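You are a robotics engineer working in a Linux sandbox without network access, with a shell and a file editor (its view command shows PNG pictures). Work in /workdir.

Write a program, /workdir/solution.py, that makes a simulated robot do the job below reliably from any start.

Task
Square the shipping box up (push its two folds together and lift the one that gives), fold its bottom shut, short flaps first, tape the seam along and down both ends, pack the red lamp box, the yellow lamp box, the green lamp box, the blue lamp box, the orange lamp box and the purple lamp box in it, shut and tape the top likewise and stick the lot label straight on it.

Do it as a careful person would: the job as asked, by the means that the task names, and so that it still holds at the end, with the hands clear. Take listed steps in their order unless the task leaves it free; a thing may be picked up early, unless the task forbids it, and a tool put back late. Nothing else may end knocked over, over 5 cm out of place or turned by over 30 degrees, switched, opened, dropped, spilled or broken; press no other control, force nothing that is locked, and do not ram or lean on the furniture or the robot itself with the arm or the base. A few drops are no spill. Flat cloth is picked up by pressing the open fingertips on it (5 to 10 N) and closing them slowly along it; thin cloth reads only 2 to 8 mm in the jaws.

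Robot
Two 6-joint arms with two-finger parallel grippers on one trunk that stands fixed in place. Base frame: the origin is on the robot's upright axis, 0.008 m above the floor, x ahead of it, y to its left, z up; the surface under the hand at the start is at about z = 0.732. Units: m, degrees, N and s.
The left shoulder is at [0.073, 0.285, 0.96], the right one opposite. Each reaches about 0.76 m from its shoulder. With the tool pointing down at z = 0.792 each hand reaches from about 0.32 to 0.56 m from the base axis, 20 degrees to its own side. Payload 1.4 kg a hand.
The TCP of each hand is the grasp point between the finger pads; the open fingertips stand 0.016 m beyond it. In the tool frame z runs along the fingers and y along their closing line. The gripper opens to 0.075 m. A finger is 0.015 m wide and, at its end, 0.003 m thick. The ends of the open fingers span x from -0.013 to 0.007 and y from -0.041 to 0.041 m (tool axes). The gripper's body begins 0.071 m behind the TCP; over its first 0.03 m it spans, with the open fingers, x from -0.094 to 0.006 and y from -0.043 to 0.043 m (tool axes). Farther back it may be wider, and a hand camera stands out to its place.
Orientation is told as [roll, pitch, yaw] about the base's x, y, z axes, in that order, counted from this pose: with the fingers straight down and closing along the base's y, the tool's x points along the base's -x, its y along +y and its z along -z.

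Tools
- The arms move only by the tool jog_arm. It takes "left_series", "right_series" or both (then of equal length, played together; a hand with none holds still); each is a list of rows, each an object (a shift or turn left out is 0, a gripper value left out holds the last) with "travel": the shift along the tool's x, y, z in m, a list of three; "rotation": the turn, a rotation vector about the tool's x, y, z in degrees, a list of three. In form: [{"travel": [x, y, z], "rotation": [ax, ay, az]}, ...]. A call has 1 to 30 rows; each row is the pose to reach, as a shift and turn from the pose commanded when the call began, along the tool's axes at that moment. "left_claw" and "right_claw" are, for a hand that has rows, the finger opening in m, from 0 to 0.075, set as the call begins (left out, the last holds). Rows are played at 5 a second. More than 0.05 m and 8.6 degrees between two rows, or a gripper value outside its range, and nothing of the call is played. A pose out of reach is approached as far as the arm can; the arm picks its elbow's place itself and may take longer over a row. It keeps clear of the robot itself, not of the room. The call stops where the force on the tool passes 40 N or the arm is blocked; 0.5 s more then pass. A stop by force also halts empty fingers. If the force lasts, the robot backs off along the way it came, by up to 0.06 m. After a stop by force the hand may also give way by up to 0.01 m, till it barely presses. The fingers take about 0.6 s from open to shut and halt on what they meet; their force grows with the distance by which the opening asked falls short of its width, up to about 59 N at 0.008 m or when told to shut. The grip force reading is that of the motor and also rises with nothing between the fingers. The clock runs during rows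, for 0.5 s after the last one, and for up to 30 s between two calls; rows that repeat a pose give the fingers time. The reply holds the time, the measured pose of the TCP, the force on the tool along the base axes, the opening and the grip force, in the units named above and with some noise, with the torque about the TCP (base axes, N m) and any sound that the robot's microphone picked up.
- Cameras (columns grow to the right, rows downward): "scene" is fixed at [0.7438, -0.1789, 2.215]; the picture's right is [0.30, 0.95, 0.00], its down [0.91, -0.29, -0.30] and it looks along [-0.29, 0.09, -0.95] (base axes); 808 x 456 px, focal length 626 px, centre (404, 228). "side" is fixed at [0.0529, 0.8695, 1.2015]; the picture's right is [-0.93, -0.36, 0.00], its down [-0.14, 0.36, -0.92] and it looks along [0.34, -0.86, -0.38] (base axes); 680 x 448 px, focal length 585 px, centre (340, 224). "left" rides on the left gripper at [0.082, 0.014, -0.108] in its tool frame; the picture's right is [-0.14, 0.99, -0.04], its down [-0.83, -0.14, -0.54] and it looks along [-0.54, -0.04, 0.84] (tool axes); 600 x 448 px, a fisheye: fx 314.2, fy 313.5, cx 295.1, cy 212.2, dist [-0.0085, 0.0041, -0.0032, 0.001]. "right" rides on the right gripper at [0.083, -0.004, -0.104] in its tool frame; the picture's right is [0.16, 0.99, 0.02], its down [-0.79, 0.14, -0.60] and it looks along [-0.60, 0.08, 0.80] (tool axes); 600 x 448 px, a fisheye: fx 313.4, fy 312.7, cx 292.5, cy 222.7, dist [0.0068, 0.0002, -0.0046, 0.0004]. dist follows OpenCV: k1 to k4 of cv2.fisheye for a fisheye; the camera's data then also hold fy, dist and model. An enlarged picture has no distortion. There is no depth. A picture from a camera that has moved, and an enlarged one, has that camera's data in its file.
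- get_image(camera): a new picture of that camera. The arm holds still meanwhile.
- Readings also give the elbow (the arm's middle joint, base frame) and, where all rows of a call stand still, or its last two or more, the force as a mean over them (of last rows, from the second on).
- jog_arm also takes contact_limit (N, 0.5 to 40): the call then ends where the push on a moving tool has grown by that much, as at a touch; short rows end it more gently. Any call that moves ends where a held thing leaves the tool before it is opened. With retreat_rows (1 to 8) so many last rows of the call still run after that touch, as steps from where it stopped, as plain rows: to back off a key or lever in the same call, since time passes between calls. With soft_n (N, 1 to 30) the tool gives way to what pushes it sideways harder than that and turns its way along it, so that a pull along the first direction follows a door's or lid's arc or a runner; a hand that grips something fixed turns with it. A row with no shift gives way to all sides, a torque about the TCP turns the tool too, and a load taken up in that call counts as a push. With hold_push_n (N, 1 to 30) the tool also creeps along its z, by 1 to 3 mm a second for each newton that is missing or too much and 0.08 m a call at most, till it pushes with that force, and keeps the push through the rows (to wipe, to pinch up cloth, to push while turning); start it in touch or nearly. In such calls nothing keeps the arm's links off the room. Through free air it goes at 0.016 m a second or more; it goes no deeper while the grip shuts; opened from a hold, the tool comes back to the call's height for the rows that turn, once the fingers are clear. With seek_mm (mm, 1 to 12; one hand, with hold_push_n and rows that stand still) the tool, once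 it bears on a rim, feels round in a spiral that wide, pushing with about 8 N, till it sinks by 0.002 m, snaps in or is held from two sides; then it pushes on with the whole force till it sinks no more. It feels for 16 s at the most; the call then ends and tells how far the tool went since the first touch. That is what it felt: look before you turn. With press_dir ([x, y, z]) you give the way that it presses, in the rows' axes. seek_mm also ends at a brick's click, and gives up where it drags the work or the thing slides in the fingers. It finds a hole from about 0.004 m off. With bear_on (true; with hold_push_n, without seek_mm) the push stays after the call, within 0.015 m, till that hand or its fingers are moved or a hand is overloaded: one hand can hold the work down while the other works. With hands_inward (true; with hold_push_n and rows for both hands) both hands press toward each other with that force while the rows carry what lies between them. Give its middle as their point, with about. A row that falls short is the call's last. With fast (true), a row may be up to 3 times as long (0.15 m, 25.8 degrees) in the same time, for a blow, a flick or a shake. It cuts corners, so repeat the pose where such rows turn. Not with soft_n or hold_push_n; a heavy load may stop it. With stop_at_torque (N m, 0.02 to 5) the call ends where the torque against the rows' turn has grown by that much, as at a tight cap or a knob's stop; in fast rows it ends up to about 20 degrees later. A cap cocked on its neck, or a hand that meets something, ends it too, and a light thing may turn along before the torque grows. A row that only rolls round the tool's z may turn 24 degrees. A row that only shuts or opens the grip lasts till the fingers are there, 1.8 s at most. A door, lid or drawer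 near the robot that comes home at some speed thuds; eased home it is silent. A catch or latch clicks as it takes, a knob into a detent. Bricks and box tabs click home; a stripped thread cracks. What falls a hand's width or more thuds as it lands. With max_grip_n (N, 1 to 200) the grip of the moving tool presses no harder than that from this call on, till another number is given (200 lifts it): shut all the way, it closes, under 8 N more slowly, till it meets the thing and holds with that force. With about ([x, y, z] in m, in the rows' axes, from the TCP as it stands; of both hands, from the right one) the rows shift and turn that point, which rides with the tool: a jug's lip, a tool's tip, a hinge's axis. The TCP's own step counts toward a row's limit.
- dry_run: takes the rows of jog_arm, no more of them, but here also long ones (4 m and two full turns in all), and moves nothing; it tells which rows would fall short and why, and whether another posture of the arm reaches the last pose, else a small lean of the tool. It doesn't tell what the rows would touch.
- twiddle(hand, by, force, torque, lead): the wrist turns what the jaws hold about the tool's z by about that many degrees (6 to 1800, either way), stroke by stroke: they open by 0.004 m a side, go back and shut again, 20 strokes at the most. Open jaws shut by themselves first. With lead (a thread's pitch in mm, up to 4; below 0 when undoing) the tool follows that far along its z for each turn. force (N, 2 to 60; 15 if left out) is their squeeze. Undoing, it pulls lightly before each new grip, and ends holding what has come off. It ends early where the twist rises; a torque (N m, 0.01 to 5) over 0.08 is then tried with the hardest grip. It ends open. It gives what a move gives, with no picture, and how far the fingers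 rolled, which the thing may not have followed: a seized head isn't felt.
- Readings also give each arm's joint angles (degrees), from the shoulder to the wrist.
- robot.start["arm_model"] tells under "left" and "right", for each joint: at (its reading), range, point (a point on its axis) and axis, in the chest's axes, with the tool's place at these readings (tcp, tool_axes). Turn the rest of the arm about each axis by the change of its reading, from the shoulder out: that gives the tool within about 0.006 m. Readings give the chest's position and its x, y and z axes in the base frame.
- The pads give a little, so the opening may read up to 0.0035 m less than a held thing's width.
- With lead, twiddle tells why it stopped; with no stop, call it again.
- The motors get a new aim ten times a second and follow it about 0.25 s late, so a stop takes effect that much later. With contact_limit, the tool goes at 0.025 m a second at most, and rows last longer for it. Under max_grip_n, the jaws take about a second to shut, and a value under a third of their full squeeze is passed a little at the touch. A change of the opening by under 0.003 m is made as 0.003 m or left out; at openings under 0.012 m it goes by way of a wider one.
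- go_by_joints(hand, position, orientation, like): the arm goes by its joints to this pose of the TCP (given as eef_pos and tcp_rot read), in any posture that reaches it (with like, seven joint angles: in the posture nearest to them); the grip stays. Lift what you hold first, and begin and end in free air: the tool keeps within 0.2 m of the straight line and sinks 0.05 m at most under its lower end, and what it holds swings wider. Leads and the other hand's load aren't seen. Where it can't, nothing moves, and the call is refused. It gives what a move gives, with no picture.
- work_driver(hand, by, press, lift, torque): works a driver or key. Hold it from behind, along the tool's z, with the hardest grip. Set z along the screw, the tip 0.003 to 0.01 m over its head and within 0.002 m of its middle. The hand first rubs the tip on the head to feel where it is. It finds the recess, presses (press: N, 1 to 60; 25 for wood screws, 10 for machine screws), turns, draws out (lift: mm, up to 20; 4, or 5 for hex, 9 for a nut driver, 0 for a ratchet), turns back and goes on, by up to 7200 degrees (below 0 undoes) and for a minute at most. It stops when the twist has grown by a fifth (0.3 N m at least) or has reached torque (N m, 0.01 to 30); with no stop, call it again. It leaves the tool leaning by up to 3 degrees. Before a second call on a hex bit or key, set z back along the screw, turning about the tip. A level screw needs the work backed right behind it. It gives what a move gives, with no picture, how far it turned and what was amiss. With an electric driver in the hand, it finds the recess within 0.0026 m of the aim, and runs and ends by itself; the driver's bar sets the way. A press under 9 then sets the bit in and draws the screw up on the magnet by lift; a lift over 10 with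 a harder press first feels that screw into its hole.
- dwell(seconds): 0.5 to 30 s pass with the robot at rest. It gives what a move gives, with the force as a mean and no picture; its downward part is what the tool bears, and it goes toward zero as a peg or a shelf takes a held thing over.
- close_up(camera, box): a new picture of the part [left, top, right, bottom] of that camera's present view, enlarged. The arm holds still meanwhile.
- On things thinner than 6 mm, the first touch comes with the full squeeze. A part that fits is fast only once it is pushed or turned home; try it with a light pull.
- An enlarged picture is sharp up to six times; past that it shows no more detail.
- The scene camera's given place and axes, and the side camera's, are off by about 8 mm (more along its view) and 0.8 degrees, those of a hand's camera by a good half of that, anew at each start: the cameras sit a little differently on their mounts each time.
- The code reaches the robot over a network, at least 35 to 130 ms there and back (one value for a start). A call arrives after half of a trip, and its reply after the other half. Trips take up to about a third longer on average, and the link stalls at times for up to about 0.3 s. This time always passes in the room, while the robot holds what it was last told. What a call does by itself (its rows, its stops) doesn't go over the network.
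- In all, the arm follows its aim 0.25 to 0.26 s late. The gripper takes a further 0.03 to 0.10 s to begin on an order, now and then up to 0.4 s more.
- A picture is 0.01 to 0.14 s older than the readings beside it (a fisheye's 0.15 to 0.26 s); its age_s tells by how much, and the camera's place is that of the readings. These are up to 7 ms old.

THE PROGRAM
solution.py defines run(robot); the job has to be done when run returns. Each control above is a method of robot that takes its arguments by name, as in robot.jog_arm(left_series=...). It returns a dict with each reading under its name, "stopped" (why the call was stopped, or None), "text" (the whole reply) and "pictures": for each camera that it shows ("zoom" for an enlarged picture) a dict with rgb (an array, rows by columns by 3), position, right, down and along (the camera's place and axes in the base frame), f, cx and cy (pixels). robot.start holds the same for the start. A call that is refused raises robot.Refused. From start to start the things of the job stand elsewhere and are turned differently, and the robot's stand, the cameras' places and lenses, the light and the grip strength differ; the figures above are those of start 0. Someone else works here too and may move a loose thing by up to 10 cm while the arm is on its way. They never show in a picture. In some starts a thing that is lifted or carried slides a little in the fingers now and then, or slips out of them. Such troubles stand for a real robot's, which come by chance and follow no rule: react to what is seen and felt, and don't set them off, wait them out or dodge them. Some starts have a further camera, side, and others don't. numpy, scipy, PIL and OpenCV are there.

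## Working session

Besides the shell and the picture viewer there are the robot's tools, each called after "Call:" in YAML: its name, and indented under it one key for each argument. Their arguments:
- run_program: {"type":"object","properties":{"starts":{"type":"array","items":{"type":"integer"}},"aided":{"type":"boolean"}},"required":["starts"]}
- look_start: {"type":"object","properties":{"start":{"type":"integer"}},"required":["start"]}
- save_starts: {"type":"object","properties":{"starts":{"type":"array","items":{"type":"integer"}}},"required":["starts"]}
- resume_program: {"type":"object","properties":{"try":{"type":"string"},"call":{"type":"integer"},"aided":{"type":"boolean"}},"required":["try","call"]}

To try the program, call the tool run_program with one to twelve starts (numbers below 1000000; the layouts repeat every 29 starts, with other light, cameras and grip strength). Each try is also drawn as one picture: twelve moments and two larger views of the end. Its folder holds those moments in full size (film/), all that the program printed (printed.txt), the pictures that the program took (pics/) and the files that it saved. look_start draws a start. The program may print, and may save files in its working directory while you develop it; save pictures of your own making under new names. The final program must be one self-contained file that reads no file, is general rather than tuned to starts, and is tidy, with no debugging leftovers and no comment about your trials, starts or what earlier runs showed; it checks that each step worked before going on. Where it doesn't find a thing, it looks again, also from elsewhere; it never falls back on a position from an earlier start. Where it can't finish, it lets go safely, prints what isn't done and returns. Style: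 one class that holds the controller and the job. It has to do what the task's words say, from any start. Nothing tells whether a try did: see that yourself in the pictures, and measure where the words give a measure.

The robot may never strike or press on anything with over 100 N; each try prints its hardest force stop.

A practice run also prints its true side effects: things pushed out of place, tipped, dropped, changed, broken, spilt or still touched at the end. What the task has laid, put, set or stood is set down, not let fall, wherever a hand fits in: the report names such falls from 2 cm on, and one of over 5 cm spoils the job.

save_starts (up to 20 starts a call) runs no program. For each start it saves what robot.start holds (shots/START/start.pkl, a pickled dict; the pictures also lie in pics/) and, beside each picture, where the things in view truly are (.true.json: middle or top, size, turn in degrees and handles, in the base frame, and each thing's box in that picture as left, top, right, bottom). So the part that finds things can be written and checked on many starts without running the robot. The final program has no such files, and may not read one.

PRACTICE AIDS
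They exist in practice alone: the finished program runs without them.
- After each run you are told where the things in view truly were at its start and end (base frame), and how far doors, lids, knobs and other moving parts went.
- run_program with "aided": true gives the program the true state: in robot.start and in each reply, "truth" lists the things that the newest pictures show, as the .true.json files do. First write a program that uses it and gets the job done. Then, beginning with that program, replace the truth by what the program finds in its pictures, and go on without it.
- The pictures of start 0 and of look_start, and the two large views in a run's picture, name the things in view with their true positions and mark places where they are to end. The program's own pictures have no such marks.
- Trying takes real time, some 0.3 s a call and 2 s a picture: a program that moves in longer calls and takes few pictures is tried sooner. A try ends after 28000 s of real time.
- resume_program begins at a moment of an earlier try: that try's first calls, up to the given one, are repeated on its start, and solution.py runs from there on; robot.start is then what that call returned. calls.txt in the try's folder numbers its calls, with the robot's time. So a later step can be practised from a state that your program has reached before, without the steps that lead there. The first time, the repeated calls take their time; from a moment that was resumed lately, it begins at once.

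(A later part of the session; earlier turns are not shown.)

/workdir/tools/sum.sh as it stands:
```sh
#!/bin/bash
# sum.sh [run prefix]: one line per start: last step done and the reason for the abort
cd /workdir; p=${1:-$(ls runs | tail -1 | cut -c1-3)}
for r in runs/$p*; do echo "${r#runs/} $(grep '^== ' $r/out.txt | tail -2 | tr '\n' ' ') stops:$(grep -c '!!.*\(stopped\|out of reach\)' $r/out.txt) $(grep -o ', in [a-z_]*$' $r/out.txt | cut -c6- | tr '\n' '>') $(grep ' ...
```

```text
truly, at the start (base frame, m): shipping box middle [0.417, 0.18, 0.747], turned -86.0 degrees; red lamp box middle [0.336, -0.121, 0.786], turned -69.0 degrees; shipping box inside top [0.367, 0.177, 0.824], turned -86.0 degrees; yellow lamp box middle [0.578, -0.147, 0.786], turned -163.0 degrees; green lamp box middle [0.417, -0.139, 0.786], turned 76.0 degrees; blue lamp box middle [0.346, -0.195, 0.786], turned -71.0 degrees; orange lamp box middle [0.363, -0.388, 0.786], turned 24.0 degrees; purple lamp box middle [0.529, -0.235, 0.786], turned 114.0 degrees; lot label middle [0.336, 0.556, 0.82], turned -88.0 degrees; shipping box front bottom flap middle [0.323, 0.174, 0.747], turned to 0.0 degrees (shut 90.0, open 0.0); shipping box back bottom flap middle [0.333, 0.025, 0.756], turned to 0.0 degrees (shut 90.0, open 0.0); shipping box left bottom flap middle [0.325, 0.21, 0.753], turned to 0.0 degrees (shut 90.0, open 0.0); shipping box back wall middle [0.426, 0.031, 0.756], turned to 178.0 degrees (shut 90.0, open 0.0); shipping box left wall middle [0.415, 0.215, 0.753], turned to 2.0 degrees (shut 90.0, open 0.0); shipping box front top flap middle [0.51, 0.186, 0.747], turned to 0.0 degrees (shut 90.0, open 0.0); shipping box left top flap middle [0.504, 0.221, 0.753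], turned to 0.0 degrees (shut 90.0, open 0.0)
truly, at the end (base frame, m): shipping box middle [0.529, 0.086, 0.803], turned -72.0 degrees; red lamp box middle [0.481, 0.131, 0.794], turned 106.0 degrees; shipping box inside top [0.456, 0.062, 0.753], turned -72.0 degrees; yellow lamp box middle [0.521, 0.008, 0.794], turned -165.0 degrees; green lamp box middle [0.502, 0.069, 0.79], turned 107.0 degrees; blue lamp box middle [0.42, 0.115, 0.794], turned -165.0 degrees; orange lamp box middle [0.462, -0.01, 0.794], turned -164.0 degrees; purple lamp box middle [0.441, 0.056, 0.79], turned 106.0 degrees; lot label middle [0.493, 0.074, 0.86], turned -162.0 degrees; label feeder middle [0.374, 0.557, 0.783], turned -88.0 degrees; shipping box left wall middle [0.422, 0.168, 0.803], turned to 89.0 degrees (shut 90.0, open 0.0); shipping box left top flap middle [0.434, 0.131, 0.854], turned to 89.8 degrees (shut 90.0, open 0.0); blue tape gun middle [0.483, 0.396, 0.774], turned 44.0 degrees; shipping box right top flap middle [0.478, -0.009, 0.854], turned to 89.8 degrees (shut 90.0, open 0.0); shipping box back top flap middle [0.42, 0.048, 0.858], turned to 90.0 degrees (shut 90.0, open 0.0); shipping box back wall middle [0.383, 0.036, 0.803], turned to 91.0 degrees (shut 90.0, open 0.0)
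truly, parts that move: shipping box front bottom flap turns from 90 (shut) to 0 (open) degrees: 0 at the start, -6.3 to 90.3 on the way, 90 at the end; shipping box back bottom flap turns from 90 (shut) to 0 (open) degrees: 0 at the start, -7 to 90.3 on the way, 90 at the end; shipping box left bottom flap turns from 90 (shut) to 0 (open) degrees: 0 at the start, 0 to 110 on the way, 89.7 at the end; shipping box back wall turns from 90 (shut) to 0 (open) degrees: 178 at the start, 45 to 178 on the way, 91 at the end; shipping box left wall turns from 90 (shut) to 0 (open) degrees: 2 at the start, 2 to 135 on the way, 89 at the end; shipping box front top flap turns from 90 (shut) to 0 (open) degrees: 0 at the start, -0.4 to 90.3 on the way, 90.1 at the end; shipping box left top flap turns from 90 (shut) to 0 (open) degrees: 0 at the start, 0 to 98.5 on the way, 89.8 at the end; shipping box back top flap turns from 90 (shut) to 0 (open) degrees: 0 at the start, -5.2 to 90.3 on the way, 90 at the end

start 195: the program ran to its end; ended at 1215 s after 543 calls; force stops 0; side effects: none; picture: runs/133_start195/film.png
truly, at the start (base frame, m): shipping box middle [0.452, 0.175, 0.739], turned -85.0 degrees; red lamp box middle [0.458, -0.165, 0.78], turned 148.0 degrees; shipping box inside top [0.402, 0.17, 0.815], turned -85.0 degrees; yellow lamp box middle [0.374, -0.138, 0.78], turned 112.0 degrees; green lamp box middle [0.309, -0.271, 0.78], turned 2.0 degrees; blue lamp box middle [0.422, -0.228, 0.78], turned -78.0 degrees; orange lamp box middle [0.316, -0.38, 0.78], turned -110.0 degrees; purple lamp box middle [0.551, -0.207, 0.78], turned 60.0 degrees; lot label middle [0.471, 0.555, 0.812], turned -73.0 degrees; shipping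 box front bottom flap middle [0.358, 0.166, 0.739], turned to 0.0 degrees (shut 90.0, open 0.0); shipping box left bottom flap middle [0.359, 0.201, 0.745], turned to 0.0 degrees (shut 90.0, open 0.0); shipping box back bottom flap middle [0.372, 0.017, 0.748], turned to 0.0 degrees (shut 90.0, open 0.0); shipping box left wall middle [0.449, 0.209, 0.745], turned to 2.0 degrees (shut 90.0, open 0.0); shipping box right bottom flap middle [0.379, -0.018, 0.741], turned to -0.0 degrees (shut 90.0, open 0.0); shipping box back wall middle [0.465, 0.025, 0.748], turned to 178.0 degrees (shut 90.0, open 0.0); packing tape roll middle [0.488, -0.475, 0.761], turned 21.0 degrees
truly, at the end (base frame, m): shipping box middle [0.527, 0.094, 0.794], turned -65.0 degrees; red lamp box middle [0.471, 0.142, 0.787], turned 112.0 degrees; shipping box inside top [0.457, 0.063, 0.745], turned -65.0 degrees; yellow lamp box middle [0.526, 0.017, 0.787], turned -67.0 degrees; blue lamp box middle [0.412, 0.118, 0.787], turned 113.0 degrees; purple lamp box middle [0.44, 0.058, 0.784], turned -66.0 degrees; lot label middle [0.491, 0.078, 0.852], turned -155.0 degrees; shipping box left top flap middle [0.427, 0.129, 0.846], turned to 89.8 degrees (shut 90.0, open 0.0); shipping box left wall middle [0.411, 0.163, 0.794], turned to 88.8 degrees (shut 90.0, open 0.0); packing tape roll middle [0.488, -0.475, 0.761], turned 21.0 degrees
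truly, parts that move: shipping box front bottom flap turns from 90 (shut) to 0 (open) degrees: 0 at the start, -5 to 90.3 on the way, 90 at the end; shipping box left bottom flap turns from 90 (shut) to 0 (open) degrees: 0 at the start, 0 to 107.6 on the way, 89.7 at the end; shipping box back bottom flap turns from 90 (shut) to 0 (open) degrees: 0 at the start, -5.7 to 90.3 on the way, 90 at the end; shipping box left wall turns from 90 (shut) to 0 (open) degrees: 2 at the start, 2 to 135 on the way, 88.8 at the end; shipping box right bottom flap turns from 90 (shut) to 0 (open) degrees: -0 at the start, -0.1 to 107.4 on the way, 89.7 at the end; shipping box back wall turns from 90 (shut) to 0 (open) degrees: 178 at the start, 45 to 178 on the way, 91.2 at the end; shipping box back top flap turns from 90 (shut) to 0 (open) degrees: 0 at the start, -3.9 to 90.3 on the way, 90.1 at the end; shipping box left top flap turns from 90 (shut) to 0 (open) degrees: 0 at the start, 0 to 97 on the way, 89.8 at the end

start 196: the program ran to its end; ended at 1390 s after 634 calls; force stops 0; side effects: none; picture: runs/133_start196/film.png
truly, at the start (base frame, m): red lamp box middle [0.641, -0.19, 0.778], turned 123.0 degrees; shipping box inside top [0.467, 0.16, 0.813], turned -70.0 degrees; yellow lamp box middle [0.604, -0.34, 0.778], turned -70.0 degrees; green lamp box middle [0.609, -0.123, 0.778], turned 75.0 degrees; blue lamp box middle [0.534, -0.281, 0.778], turned 120.0 degrees; orange lamp box middle [0.437, -0.16, 0.778], turned 161.0 degrees; purple lamp box middle [0.429, -0.283, 0.778], turned 83.0 degrees; lot label middle [0.41, 0.549, 0.809], turned -83.0 degrees; shipping box left bottom flap middle [0.417, 0.18, 0.742],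 turned to 0.0 degrees (shut 90.0, open 0.0); shipping box front bottom flap middle [0.426, 0.145, 0.736], turned to 0.0 degrees (shut 90.0, open 0.0); shipping box back bottom flap middle [0.476, 0.004, 0.745], turned to 0.0 degrees (shut 90.0, open 0.0); shipping box left wall middle [0.502, 0.21, 0.742], turned to 2.0 degrees (shut 90.0, open 0.0); shipping box right bottom flap middle [0.492, -0.028, 0.739], turned to -0.0 degrees (shut 90.0, open 0.0); shipping box back wall middle [0.565, 0.036, 0.745], turned to 178.0 degrees (shut 90.0, open 0.0); shipping box left top flap middle [0.587, 0.24, 0.742], turned to 0.0 degrees (shut 90.0, open 0.0); shipping box front top flap middle [0.602, 0.209, 0.736], turned to 0.0 degrees (shut 90.0, open 0.0)
truly, at the end (base frame, m): shipping box middle [0.544, 0.081, 0.792], turned -68.0 degrees; red lamp box middle [0.488, 0.132, 0.785], turned 20.0 degrees; shipping box inside top [0.473, 0.053, 0.742], turned -68.0 degrees; yellow lamp box middle [0.541, 0.007, 0.785], turned 21.0 degrees; green lamp box middle [0.516, 0.073, 0.781], turned 113.0 degrees; blue lamp box middle [0.428, 0.11, 0.785], turned 109.0 degrees; orange lamp box middle [0.482, -0.015, 0.785], turned 20.0 degrees; purple lamp box middle [0.455, 0.049, 0.781], turned -159.0 degrees; lot label middle [0.508, 0.068, 0.849], turned -158.0 degrees; shipping box back top flap middle [0.438, 0.036, 0.847], turned to 90.2 degrees (shut 90.0, open 0.0); shipping box back wall middle [0.403, 0.022, 0.792], turned to 91.1 degrees (shut 90.0, open 0.0); shipping box left top flap middle [0.447, 0.12, 0.843], turned to 89.9 degrees (shut 90.0, open 0.0); shipping box right top flap middle [0.5, -0.017, 0.843], turned to 89.9 degrees (shut 90.0, open 0.0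); shipping box front top flap middle [0.509, 0.067, 0.847], turned to 90.2 degrees (shut 90.0, open 0.0); shipping box left wall middle [0.432, 0.155, 0.792], turned to 88.9 degrees (shut 90.0, open 0.0); shipping box right wall middle [0.515, -0.052, 0.792], turned to 88.9 degrees (shut 90.0, open 0.0)
truly, parts that move: shipping box left bottom flap turns from 90 (shut) to 0 (open) degrees: 0 at the start, 0 to 110.3 on the way, 89.7 at the end; shipping box front bottom flap turns from 90 (shut) to 0 (open) degrees: 0 at the start, -5 to 90.3 on the way, 90 at the end; shipping box back bottom flap turns from 90 (shut) to 0 (open) degrees: 0 at the start, -6 to 90.3 on the way, 90 at the end; shipping box left wall turns from 90 (shut) to 0 (open) degrees: 2 at the start, 2 to 135 on the way, 88.9 at the end; shipping box right bottom flap turns from 90 (shut) to 0 (open) degrees: -0 at the start, -0 to 107.2 on the way, 89.8 at the end; shipping box back wall turns from 90 (shut) to 0 (open) degrees: 178 at the start, 45 to 178 on the way, 91.1 at the end; shipping box left top flap turns from 90 (shut) to 0 (open) degrees: 0 at the start, 0 to 98.3 on the way, 89.9 at the end; shipping box front top flap turns from 90 (shut) to 0 (open) degrees: 0 at the start, -0.3 to 90.3 on the way, 90.2 at the end

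start 197: the program ran to its end; ended at 625 s after 286 calls; force stops 0; side effects: the hand isn't clear of small carton; picture: runs/133_start197/film.png
truly, at the start (base frame, m): shipping box middle [0.568, 0.148, 0.751], turned -121.0 degrees; red lamp box middle [0.73, -0.129, 0.792], turned -106.0 degrees; shipping box inside top [0.525, 0.174, 0.828], turned -121.0 degrees; yellow lamp box middle [0.415, -0.121, 0.792], turned -74.0 degrees; green lamp box middle [0.561, -0.339, 0.792], turned -98.0 degrees; blue lamp box middle [0.601, -0.173, 0.792], turned 29.0 degrees; orange lamp box middle [0.47, -0.193, 0.792], turned -64.0 degrees; purple lamp box middle [0.419, -0.292, 0.792], turned 19.0 degrees; lot label middle [0.531, 0.581, 0.824], turned -98.0 degrees; shipping box back bottom flap middle [0.41, 0.069, 0.76], turned to 0.0 degrees (shut 90.0, open 0.0); shipping box right bottom flap middle [0.395, 0.037, 0.754], turned to -0.0 degrees (shut 90.0, open 0.0); shipping box front bottom flap middle [0.487, 0.197, 0.751], turned to 0.0 degrees (shut 90.0, open 0.0); shipping box left bottom flap middle [0.509, 0.225, 0.758], turned to 0.0 degrees (shut 90.0, open 0.0); shipping box back wall middle [0.49, 0.02, 0.76], turned to 178.0 degrees (shut 90.0, open 0.0); shipping box right wall middle [0.471, -0.01, 0.754], turned to 2.0 degrees (shut 90.0, open 0.0); shipping box left wall middle [0.586, 0.178, 0.758], turned to 2.0 degrees (shut 90.0, open 0.0)
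truly, at the end (base frame, m): shipping box middle [0.502, 0.023, 0.807], turned -65.0 degrees; red lamp box middle [0.73, -0.129, 0.792], turned -106.0 degrees; shipping box inside top [0.433, -0.01, 0.757], turned -65.0 degrees; yellow lamp box middle [0.438, -0.373, 0.792], turned -39.0 degrees; green lamp box middle [0.561, -0.339, 0.792], turned -98.0 degrees; blue lamp box middle [0.601, -0.173, 0.792], turned 29.0 degrees; orange lamp box middle [0.47, -0.193, 0.792], turned -64.0 degrees; purple lamp box middle [0.419, -0.292, 0.792], turned 19.0 degrees; lot label middle [0.531, 0.581, 0.824], turned -98.0 degrees; shipping box right top flap middle [0.482, -0.114, 0.897], turned to -0.0 degrees (shut 90.0, open 0.0); shipping box right wall middle [0.482, -0.114, 0.807], turned to 87.4 degrees (shut 90.0, open 0.0); shipping box front top flap middle [0.502, 0.023, 0.901], turned to 1.2 degrees (shut 90.0, open 0.0); sealed stock case middle [0.907, -0.326, 0.834], turned -83.0 degrees; shipping box right bottom flap middle [0.464, -0.08, 0.755], turned to 89.9 degrees (shut 90.0, open 0.0); box leaflet middle [0.852, 0.138, 0.882], turned -87.0 degrees; shipping box front bottom flap middle [0.468, 0.007, 0.751], turned to 90.2 degrees (shut 90.0, open 0.0)
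truly, parts that move: shipping box back bottom flap turns from 90 (shut) to 0 (open) degrees: 0 at the start, -7.1 to 90.3 on the way, 90.2 at the end; shipping box right bottom flap turns from 90 (shut) to 0 (open) degrees: -0 at the start, -0 to 108.2 on the way, 89.9 at the end; shipping box front bottom flap turns from 90 (shut) to 0 (open) degrees: 0 at the start, -5.9 to 90.3 on the way, 90.2 at the end; shipping box left bottom flap turns from 90 (shut) to 0 (open) degrees: 0 at the start, 0 to 109.4 on the way, 89.9 at the end; shipping box back wall turns from 90 (shut) to 0 (open) degrees: 178 at the start, 45 to 178 on the way, 92.6 at the end; shipping box right wall turns from 90 (shut) to 0 (open) degrees: 2 at the start, 2 to 91.7 on the way, 87.4 at the end; shipping box left wall turns from 90 (shut) to 0 (open) degrees: 2 at the start, 2 to 135 on the way, 87.4 at the end; shipping box back top flap turns from 90 (shut) to 0 (open) degrees: 0 at the start, 0 to 1.2 on the way, 1.2 at the end

start 198: the program ran to its end; ended at 1063 s after 503 calls; force stops 0; side effects: none; picture: runs/133_start198/film.png
truly, at the start (base frame, m): red lamp box middle [0.529, -0.314, 0.791], turned 161.0 degrees; shipping box inside top [0.366, 0.076, 0.826], turned -56.0 degrees; yellow lamp box middle [0.328, -0.182, 0.791], turned -52.0 degrees; green lamp box middle [0.443, -0.212, 0.791], turned -85.0 degrees; blue lamp box middle [0.44, -0.333, 0.791], turned -79.0 degrees; orange lamp box middle [0.356, -0.468, 0.791], turned 104.0 degrees; purple lamp box middle [0.333, -0.292, 0.791], turned -156.0 degrees; lot label middle [0.44, 0.53, 0.822], turned -79.0 degrees; shipping box left bottom flap middle [0.313, 0.083, 0.756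], turned to 0.0 degrees (shut 90.0, open 0.0); shipping box front bottom flap middle [0.329, 0.051, 0.749], turned to 0.0 degrees (shut 90.0, open 0.0); shipping box left wall middle [0.388, 0.133, 0.756], turned to 2.0 degrees (shut 90.0, open 0.0); shipping box back bottom flap middle [0.413, -0.073, 0.758], turned to 0.0 degrees (shut 90.0, open 0.0); shipping box right bottom flap middle [0.436, -0.1, 0.752], turned to -0.0 degrees (shut 90.0, open 0.0); shipping box left top flap middle [0.462, 0.183, 0.756], turned to 0.0 degrees (shut 90.0, open 0.0); shipping box back wall middle [0.491, -0.021, 0.758], turned to 178.0 degrees (shut 90.0, open 0.0); shipping box front top flap middle [0.485, 0.156, 0.749], turned to 0.0 degrees (shut 90.0, open 0.0)
truly, at the end (base frame, m): shipping box middle [0.492, 0.127, 0.805], turned -61.0 degrees; red lamp box middle [0.43, 0.169, 0.798], turned -153.0 degrees; shipping box inside top [0.425, 0.091, 0.755], turned -61.0 degrees; yellow lamp box middle [0.498, 0.049, 0.798], turned 117.0 degrees; green lamp box middle [0.462, 0.111, 0.794], turned -61.0 degrees; blue lamp box middle [0.376, 0.141, 0.798], turned 116.0 degrees; orange lamp box middle [0.442, 0.023, 0.798], turned -63.0 degrees; purple lamp box middle [0.407, 0.082, 0.794], turned -152.0 degrees; lot label middle [0.457, 0.107, 0.862], turned -152.0 degrees; shipping box left top flap middle [0.391, 0.154, 0.857], turned to 89.8 degrees (shut 90.0, open 0.0); shipping box left wall middle [0.372, 0.188, 0.805], turned to 89.0 degrees (shut 90.0, open 0.0); blue tape gun middle [0.432, 0.372, 0.776], turned 0.0 degrees; shipping box right top flap middle [0.46, 0.024, 0.857], turned to 89.8 degrees (shut 90.0, open 0.0); shipping box back top flap middle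 [0.392, 0.07, 0.86], turned to 90.0 degrees (shut 90.0, open 0.0); shipping box back wall middle [0.358, 0.052, 0.805], turned to 91.0 degrees (shut 90.0, open 0.0); shipping box right wall middle [0.479, -0.009, 0.805], turned to 89.0 degrees (shut 90.0, open 0.0)
truly, parts that move: shipping box left bottom flap turns from 90 (shut) to 0 (open) degrees: 0 at the start, 0 to 107.3 on the way, 89.7 at the end; shipping box front bottom flap turns from 90 (shut) to 0 (open) degrees: 0 at the start, -5.9 to 90.3 on the way, 90 at the end; shipping box left wall turns from 90 (shut) to 0 (open) degrees: 2 at the start, 2 to 135 on the way, 89 at the end; shipping box back bottom flap turns from 90 (shut) to 0 (open) degrees: 0 at the start, -4.2 to 90.3 on the way, 90 at the end; shipping box right bottom flap turns from 90 (shut) to 0 (open) degrees: -0 at the start, -0 to 107.5 on the way, 89.7 at the end; shipping box left top flap turns from 90 (shut) to 0 (open) degrees: 0 at the start, 0 to 96.9 on the way, 89.8 at the end; shipping box back wall turns from 90 (shut) to 0 (open) degrees: 178 at the start, 45 to 178 on the way, 91 at the end; shipping box front top flap turns from 90 (shut) to 0 (open) degrees: 0 at the start, -0.4 to 90.3 on the way, 90.1 at the end

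start 199: the program ran to its end; ended at 984 s after 440 calls; force stops 0; side effects: small carton front top is still touched; sc gun is still touched; small carton back top is still touched; picture: runs/133_start199/film.png
truly, at the start (base frame, m): shipping box middle [0.414, 0.131, 0.746], turned -95.0 degrees; red lamp box middle [0.474, -0.3, 0.787], turned 140.0 degrees; shipping box inside top [0.365, 0.136, 0.822], turned -95.0 degrees; yellow lamp box middle [0.375, -0.303, 0.787], turned 31.0 degrees; green lamp box middle [0.611, -0.287, 0.787], turned 124.0 degrees; blue lamp box middle [0.523, -0.224, 0.787], turned 98.0 degrees; orange lamp box middle [0.46, -0.384, 0.787], turned 76.0 degrees; purple lamp box middle [0.351, -0.198, 0.787], turned 171.0 degrees; lot label middle [0.382, 0.511, 0.819], turned -81.0 degrees; shipping box back bottom flap middle [0.307, -0.009, 0.755], turned to 0.0 degrees (shut 90.0, open 0.0); shipping box right bottom flap middle [0.307, -0.045, 0.748], turned to -0.0 degrees (shut 90.0, open 0.0); shipping box front bottom flap middle [0.321, 0.14, 0.746], turned to 0.0 degrees (shut 90.0, open 0.0); shipping box left bottom flap middle [0.328, 0.174, 0.752], turned to 0.0 degrees (shut 90.0, open 0.0); shipping box back wall middle [0.4, -0.018, 0.755], turned to 178.0 degrees (shut 90.0, open 0.0); shipping box right wall middle [0.397, -0.054, 0.748], turned to 2.0 degrees (shut 90.0, open 0.0); shipping box left wall middle [0.418, 0.166, 0.752], turned to 2.0 degrees (shut 90.0, open 0.0)
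truly, at the end (base frame, m): shipping box middle [0.533, 0.074, 0.801], turned -69.0 degrees; red lamp box middle [0.48, 0.12, 0.794], turned 19.0 degrees; shipping box inside top [0.461, 0.047, 0.752], turned -69.0 degrees; yellow lamp box middle [0.534, -0.003, 0.794], turned -160.0 degrees; green lamp box middle [0.511, 0.057, 0.79], turned -155.0 degrees; blue lamp box middle [0.424, 0.103, 0.794], turned -70.0 degrees; orange lamp box middle [0.478, -0.024, 0.794], turned -69.0 degrees; purple lamp box middle [0.448, 0.04, 0.79], turned 113.0 degrees; lot label middle [0.392, 0.512, 0.833], turned -81.0 degrees; shipping box front top flap middle [0.498, 0.06, 0.857], turned to 90.3 degrees (shut 90.0, open 0.0); shipping box back top flap middle [0.426, 0.03, 0.858], turned to 88.4 degrees (shut 90.0, open 0.0); shipping box right top flap middle [0.487, -0.024, 0.853], turned to 90.0 degrees (shut 90.0, open 0.0); blue tape gun middle [0.324, 0.469, 0.807], turned 98.0 degrees; shipping box left top flap middle [0.437, 0.114, 0.853], turned to 90.0 degrees (shut 90.0, open 0.0); shipping box back wall middle [0.391, 0.016, 0.801], turned to 91.5 degrees (shut 90.0, open 0.0); shipping box right wall middle [0.501, -0.06, 0.801], turned to 88.5 degrees (shut 90.0, open 0.0)
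truly, parts that move: shipping box back bottom flap turns from 90 (shut) to 0 (open) degrees: 0 at the start, -10.5 to 90.3 on the way, 90.1 at the end; shipping box right bottom flap turns from 90 (shut) to 0 (open) degrees: -0 at the start, -0 to 108.9 on the way, 89.8 at the end; shipping box front bottom flap turns from 90 (shut) to 0 (open) degrees: 0 at the start, -4.2 to 90.3 on the way, 90 at the end; shipping box left bottom flap turns from 90 (shut) to 0 (open) degrees: 0 at the start, 0 to 109.8 on the way, 89.7 at the end; shipping box back wall turns from 90 (shut) to 0 (open) degrees: 178 at the start, 45 to 178 on the way, 91.5 at the end; shipping box right wall turns from 90 (shut) to 0 (open) degrees: 2 at the start, 2 to 135 on the way, 88.5 at the end; shipping box left wall turns from 90 (shut) to 0 (open) degrees: 2 at the start, 2 to 135 on the way, 88.5 at the end; shipping box left top flap turns from 90 (shut) to 0 (open) degrees: 0 at the start, 0 to 97.9 on the way, 90 at the end

start 200: the program ran to its end; ended at 1200 s after 536 calls; force stops 0; side effects: none; picture: runs/133_start200/film.png
truly, at the start (base frame, m): shipping box middle [0.467, 0.145, 0.738], turned -88.0 degrees; red lamp box middle [0.34, -0.25, 0.779], turned -153.0 degrees; shipping box inside top [0.418, 0.144, 0.815], turned -88.0 degrees; yellow lamp box middle [0.37, -0.418, 0.779], turned 113.0 degrees; green lamp box middle [0.334, -0.144, 0.779], turned 92.0 degrees; blue lamp box middle [0.535, -0.141, 0.779], turned -76.0 degrees; orange lamp box middle [0.356, -0.336, 0.779], turned 160.0 degrees; purple lamp box middle [0.495, -0.291, 0.779], turned -51.0 degrees; lot label middle [0.41, 0.568, 0.811], turned -86.0 degrees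; shipping box front bottom flap middle [0.373, 0.142, 0.738], turned to 0.0 degrees (shut 90.0, open 0.0); shipping box left bottom flap middle [0.376, 0.177, 0.745], turned to 0.0 degrees (shut 90.0, open 0.0); shipping box back bottom flap middle [0.379, -0.008, 0.747], turned to 0.0 degrees (shut 90.0, open 0.0); shipping box back wall middle [0.473, -0.004, 0.747], turned to 178.0 degrees (shut 90.0, open 0.0); shipping box left wall middle [0.466, 0.181, 0.745], turned to 2.0 degrees (shut 90.0, open 0.0); packing tape roll middle [0.527, -0.449, 0.76], turned 71.0 degrees; shipping box back top flap middle [0.566, -0.001, 0.747], turned to 0.0 degrees (shut 90.0, open 0.0)
truly, at the end (base frame, m): shipping box middle [0.53, 0.094, 0.794], turned -68.0 degrees; red lamp box middle [0.473, 0.142, 0.786], turned -159.0 degrees; shipping box inside top [0.459, 0.065, 0.744], turned -68.0 degrees; yellow lamp box middle [0.527, 0.018, 0.786], turned -69.0 degrees; green lamp box middle [0.501, 0.082, 0.782], turned -159.0 degrees; blue lamp box middle [0.417, 0.12, 0.786], turned -70.0 degrees; orange lamp box middle [0.468, -0.003, 0.786], turned -70.0 degrees; purple lamp box middle [0.441, 0.056, 0.782], turned 111.0 degrees; lot label middle [0.494, 0.078, 0.851], turned -158.0 degrees; packing tape roll middle [0.527, -0.449, 0.76], turned 71.0 degrees; shipping box left top flap middle [0.433, 0.133, 0.846], turned to 89.8 degrees (shut 90.0, open 0.0); blue tape gun middle [0.411, 0.386, 0.765], turned 8.0 degrees; shipping box left wall middle [0.418, 0.168, 0.794], turned to 88.8 degrees (shut 90.0, open 0.0)
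truly, parts that move: shipping box front bottom flap turns from 90 (shut) to 0 (open) degrees: 0 at the start, -6.2 to 90.3 on the way, 90 at the end; shipping box left bottom flap turns from 90 (shut) to 0 (open) degrees: 0 at the start, 0 to 108 on the way, 89.7 at the end; shipping box back bottom flap turns from 90 (shut) to 0 (open) degrees: 0 at the start, -5.6 to 90.3 on the way, 90 at the end; shipping box back wall turns from 90 (shut) to 0 (open) degrees: 178 at the start, 45 to 178 on the way, 91.2 at the end; shipping box left wall turns from 90 (shut) to 0 (open) degrees: 2 at the start, 2 to 135 on the way, 88.8 at the end; shipping box back top flap turns from 90 (shut) to 0 (open) degrees: 0 at the start, -9.7 to 90.3 on the way, 90.1 at the end; shipping box left top flap turns from 90 (shut) to 0 (open) degrees: 0 at the start, 0 to 96.8 on the way, 89.8 at the end; shipping box front top flap turns from 90 (shut) to 0 (open) degrees: 0 at the start, -0.4 to 90.3 on the way, 90.2 at the end

start 201: the program ran to its end; ended at 1125 s after 532 calls; force stops 0; side effects: none; picture: runs/133_start201/film.png
truly, at the start (base frame, m): red lamp box middle [0.367, -0.471, 0.774], turned 109.0 degrees; shipping box inside top [0.401, 0.137, 0.81], turned -85.0 degrees; yellow lamp box middle [0.318, -0.257, 0.774], turned -66.0 degrees; green lamp box middle [0.384, -0.158, 0.774], turned 149.0 degrees; blue lamp box middle [0.294, -0.392, 0.774], turned -113.0 degrees; orange lamp box middle [0.481, -0.243, 0.774], turned -67.0 degrees; purple lamp box middle [0.445, -0.394, 0.774], turned 94.0 degrees; lot label middle [0.357, 0.53, 0.806], turned -109.0 degrees; shipping box back bottom flap middle [0.369, -0.016, 0.742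], turned to 0.0 degrees (shut 90.0, open 0.0); shipping box front bottom flap middle [0.357, 0.133, 0.733], turned to 0.0 degrees (shut 90.0, open 0.0); shipping box left bottom flap middle [0.357, 0.169, 0.74], turned to 0.0 degrees (shut 90.0, open 0.0); shipping box back wall middle [0.463, -0.008, 0.742], turned to 178.0 degrees (shut 90.0, open 0.0); shipping box left wall middle [0.447, 0.176, 0.74], turned to 2.0 degrees (shut 90.0, open 0.0); shipping box back top flap middle [0.556, 0.0, 0.742], turned to -0.0 degrees (shut 90.0, open 0.0); shipping box front top flap middle [0.544, 0.149, 0.733], turned to 0.0 degrees (shut 90.0, open 0.0); shipping box left top flap middle [0.537, 0.184, 0.74], turned to 0.0 degrees (shut 90.0, open 0.0)
truly, at the end (base frame, m): shipping box middle [0.534, 0.083, 0.789], turned -68.0 degrees; red lamp box middle [0.483, 0.134, 0.782], turned 20.0 degrees; shipping box inside top [0.462, 0.054, 0.739], turned -68.0 degrees; yellow lamp box middle [0.533, 0.01, 0.782], turned 108.0 degrees; green lamp box middle [0.507, 0.068, 0.778], turned -159.0 degrees; blue lamp box middle [0.422, 0.111, 0.782], turned 109.0 degrees; orange lamp box middle [0.471, -0.011, 0.782], turned -71.0 degrees; purple lamp box middle [0.445, 0.054, 0.778], turned 110.0 degrees; lot label middle [0.499, 0.068, 0.846], turned -158.0 degrees; label feeder middle [0.392, 0.517, 0.769], turned -109.0 degrees; shipping box back top flap middle [0.427, 0.038, 0.844], turned to 90.1 degrees (shut 90.0, open 0.0); shipping box right top flap middle [0.489, -0.015, 0.841], turned to 89.8 degrees (shut 90.0, open 0.0); shipping box back wall middle [0.392, 0.024, 0.789], turned to 90.9 degrees (shut 90.0, open 0.0); shipping box right wall middle [0.504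, -0.051, 0.789], turned to 89.1 degrees (shut 90.0, open 0.0); blue tape gun middle [0.446, 0.341, 0.76], turned 7.0 degrees; shipping box left top flap middle [0.436, 0.122, 0.841], turned to 89.8 degrees (shut 90.0, open 0.0)
truly, parts that move: shipping box back bottom flap turns from 90 (shut) to 0 (open) degrees: 0 at the start, -9.1 to 90.3 on the way, 90 at the end; shipping box front bottom flap turns from 90 (shut) to 0 (open) degrees: 0 at the start, -3.6 to 90.3 on the way, 90 at the end; shipping box left bottom flap turns from 90 (shut) to 0 (open) degrees: 0 at the start, 0 to 114.2 on the way, 89.7 at the end; shipping box back wall turns from 90 (shut) to 0 (open) degrees: 178 at the start, 45 to 178 on the way, 90.9 at the end; shipping box left wall turns from 90 (shut) to 0 (open) degrees: 2 at the start, 2 to 135 on the way, 89.1 at the end; shipping box back top flap turns from 90 (shut) to 0 (open) degrees: -0 at the start, -5.1 to 90.3 on the way, 90.1 at the end; shipping box front top flap turns from 90 (shut) to 0 (open) degrees: 0 at the start, -0.8 to 90.3 on the way, 90.1 at the end; shipping box left top flap turns from 90 (shut) to 0 (open) degrees: 0 at the start, 0 to 97.2 on the way, 89.8 at the end

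start 202: the program ran to its end; ended at 1116 s after 530 calls; force stops 0; side effects: none; picture: runs/133_start202/film.png
truly, at the start (base frame, m): red lamp box middle [0.352, -0.347, 0.774], turned -15.0 degrees; shipping box inside top [0.429, 0.048, 0.809], turned -80.0 degrees; yellow lamp box middle [0.314, -0.181, 0.774], turned -121.0 degrees; green lamp box middle [0.488, -0.255, 0.774], turned -57.0 degrees; blue lamp box middle [0.396, -0.416, 0.774], turned -96.0 degrees; orange lamp box middle [0.487, -0.495, 0.774], turned 102.0 degrees; purple lamp box middle [0.335, -0.487, 0.774], turned 58.0 degrees; lot label middle [0.405, 0.457, 0.805], turned -112.0 degrees; shipping box front bottom flap middle [0.385, 0.041, 0.732], turned to 0.0 degrees (shut 90.0, open 0.0); shipping box left bottom flap middle [0.383, 0.076, 0.738], turned to 0.0 degrees (shut 90.0, open 0.0); shipping box back bottom flap middle [0.411, -0.107, 0.741], turned to 0.0 degrees (shut 90.0, open 0.0); shipping box right bottom flap middle [0.421, -0.141, 0.735], turned to -0.0 degrees (shut 90.0, open 0.0); shipping box left wall middle [0.472, 0.091, 0.738], turned to 2.0 degrees (shut 90.0, open 0.0); shipping box back wall middle [0.504, -0.091, 0.741], turned to 178.0 degrees (shut 90.0, open 0.0); blue tape gun middle [0.404, 0.244, 0.759], turned 6.0 degrees; shipping box left top flap middle [0.56, 0.107, 0.738], turned to 0.0 degrees (shut 90.0, open 0.0)
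truly, at the end (base frame, m): shipping box middle [0.497, 0.043, 0.788], turned -54.0 degrees; red lamp box middle [0.435, 0.072, 0.781], turned -145.0 degrees; shipping box inside top [0.435, -0.002, 0.738], turned -54.0 degrees; yellow lamp box middle [0.516, -0.036, 0.781], turned 36.0 degrees; green lamp box middle [0.474, 0.023, 0.777], turned -53.0 degrees; blue lamp box middle [0.385, 0.041, 0.781], turned 125.0 degrees; orange lamp box middle [0.466, -0.066, 0.781], turned -55.0 degrees; purple lamp box middle [0.421, -0.016, 0.777], turned 127.0 degrees; lot label middle [0.467, 0.02, 0.845], turned -144.0 degrees; shipping box back top flap middle [0.405, -0.027, 0.843], turned to 90.1 degrees (shut 90.0, open 0.0); shipping box back wall middle [0.374, -0.05, 0.788], turned to 91.1 degrees (shut 90.0, open 0.0); shipping box right top flap middle [0.478, -0.063, 0.84], turned to 89.8 degrees (shut 90.0, open 0.0); label feeder middle [0.44, 0.443, 0.768], turned -112.0 degrees; shipping box right wall middle [0.501, -0.094, 0.788], turned to 88.9 degrees (shut 90.0, open 0.0); shipping box left top flap middle [0.393, 0.057, 0.84], turned to 89.8 degrees (shut 90.0, open 0.0); shipping box front top flap middle [0.466, 0.02, 0.843], turned to 90.1 degrees (shut 90.0, open 0.0)
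truly, parts that move: shipping box front bottom flap turns from 90 (shut) to 0 (open) degrees: 0 at the start, -5.2 to 90.3 on the way, 90 at the end; shipping box left bottom flap turns from 90 (shut) to 0 (open) degrees: 0 at the start, 0 to 108.2 on the way, 89.7 at the end; shipping box back bottom flap turns from 90 (shut) to 0 (open) degrees: 0 at the start, -4.8 to 90.3 on the way, 90 at the end; shipping box right bottom flap turns from 90 (shut) to 0 (open) degrees: -0 at the start, -0 to 107 on the way, 89.7 at the end; shipping box left wall turns from 90 (shut) to 0 (open) degrees: 2 at the start, 2 to 135 on the way, 88.9 at the end; shipping box back wall turns from 90 (shut) to 0 (open) degrees: 178 at the start, 45 to 178 on the way, 91.1 at the end; shipping box left top flap turns from 90 (shut) to 0 (open) degrees: 0 at the start, 0 to 98.6 on the way, 89.8 at the end; shipping box back top flap turns from 90 (shut) to 0 (open) degrees: 0 at the start, -5 to 90.3 on the way, 90.1 at the end
```

```bash
cd /workdir; bash tools/sum.sh; grep -n 'AGAIN\|nudge 0\.\|repark\|stopped' runs/133*/out.txt | cut -c10-150
```

```text
133_start187 == [169] t=367.1 s5 == [348] t=674.4 end  stops:3 lay_strip>work>move>move>play> RuntimeError: a pose was out of reach
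133_start192 == [540] t=1122.7 s19 == [540] t=1122.7 end  stops:0  
133_start193 == [557] t=1252.0 s19 == [557] t=1252.0 end  stops:0  
133_start194 == [546] t=1122.8 s19 == [546] t=1122.8 end  stops:0  
133_start195 == [543] t=1215.0 s19 == [543] t=1215.0 end  stops:0  
133_start196 == [634] t=1389.9 s19 == [634] t=1389.9 end  stops:0  
133_start197 == [270] t=602.1 s8 == [286] t=625.0 end  stops:0 main>see_through>pack>take_lamp>insist> RuntimeError: the hand gets no hold of the red lamp box
133_start198 == [503] t=1063.2 s19 == [503] t=1063.2 end  stops:0  
133_start199 == [428] t=967.1 s16 == [440] t=984.3 end  stops:0 insist>bring_gun>travel>travel>route>route>route> RuntimeError: the left arm finds no clear way
133_start200 == [536] t=1199.3 s19 == [536] t=1199.3 end  stops:0  
133_start201 == [532] t=1125.0 s19 == [532] t=1125.0 end  stops:0  
133_start202 == [530] t=1116.0 s19 == [530] t=1116.0 end  stops:0  
start187/out.txt:61:   AGAIN: right end
start187/out.txt:68:   AGAIN: right end
start187/out.txt:71:   AGAIN: the tape doesn't go on in one piece
start187/out.txt:81:   AGAIN: right end
start187/out.txt:87:   AGAIN: right end
start187/out.txt:90:   AGAIN: the tape doesn't go on in one piece
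start187/out.txt:95:[306] !! stopped in row 3 (left hand): the held thing left the tool; the commanded pose is now the measured one
start187/out.txt:96:[308] !! stopped in row 1 (left hand): the held thing left the tool; the commanded pose is now the measured one
start187/out.txt:102:   repark 0.5867476027043274 0.6661190615957694 1.0
start192/out.txt:63:   AGAIN: the tape gun doesn't stay seated in the fingers
start193/out.txt:63:   AGAIN: the tape gun doesn't stay seated in the fingers
start194/out.txt:96:   AGAIN: the hand gets no hold of the red lamp box
start196/out.txt:11:   AGAIN: the hand gets no hold of the orange lamp box
start196/out.txt:53:   nudge 0.03 -21.03 0.3
start196/out.txt:76:   AGAIN: the tape gun doesn't stay seated in the fingers
start196/out.txt:187:   repark 0.7834661100091098 0.7834661100091098 1.0
start196/out.txt:198:   AGAIN: the tape gun doesn't stay seated in the fingers
start196/out.txt:199:   repark -2.20471999078047 -2.20471999078047 1.0
start197/out.txt:91:   AGAIN: the hand gets no hold of the red lamp box
start197/out.txt:92:   AGAIN: the hand gets no hold of the red lamp box
start197/out.txt:93:   AGAIN: the hand gets no hold of the red lamp box
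start199/out.txt:50:   nudge 0.012 -14.01 0.3
start201/out.txt:168:   AGAIN: the tape gun doesn't stay seated in the fingers
start202/out.txt:57:   repark -7.816485356332583 1.0 1.0
```

```bash
cd /workdir; ls runs | tail -15; wc -l src/*.py; bash tools/sum.sh 133 2>&1 | cut -c1-220 | head -60
```

```text
131_start190
131_start191
132_start187
133_start187
133_start192
133_start193
133_start194
133_start195
133_start196
133_start197
133_start198
133_start199
133_start200
133_start201
133_start202
   185 src/00_head.py
   196 src/10_kin.py
   204 src/20_motion.py
   225 src/30_vision.py
    67 src/35_shapes.py
    86 src/38_calib.py
   182 src/40_survey.py
   169 src/50_gun.py
   197 src/55_square.py
   127 src/60_flaps.py
   237 src/65_tape.py
    47 src/70_turn.py
   120 src/75_pack.py
    83 src/80_label.py
    60 src/90_job.py
     3 src/99_end.py
  2188 total
133_start187 == [169] t=367.1 s5 == [348] t=674.4 end  stops:3 lay_strip>work>move>move>play> RuntimeError: a pose was out of reach
133_start192 == [540] t=1122.7 s19 == [540] t=1122.7 end  stops:0  
133_start193 == [557] t=1252.0 s19 == [557] t=1252.0 end  stops:0  
133_start194 == [546] t=1122.8 s19 == [546] t=1122.8 end  stops:0  
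133_start195 == [543] t=1215.0 s19 == [543] t=1215.0 end  stops:0  
133_start196 == [634] t=1389.9 s19 == [634] t=1389.9 end  stops:0  
133_start197 == [270] t=602.1 s8 == [286] t=625.0 end  stops:0 main>see_through>pack>take_lamp>insist> RuntimeError: the hand gets no hold of the red lamp box
133_start198 == [503] t=1063.2 s19 == [503] t=1063.2 end  stops:0  
133_start199 == [428] t=967.1 s16 == [440] t=984.3 end  stops:0 insist>bring_gun>travel>travel>route>route>route> RuntimeError: the left arm finds no clear way
133_start200 == [536] t=1199.3 s19 == [536] t=1199.3 end  stops:0  
133_start201 == [532] t=1125.0 s19 == [532] t=1125.0 end  stops:0  
133_start202 == [530] t=1116.0 s19 == [530] t=1116.0 end  stops:0  
```

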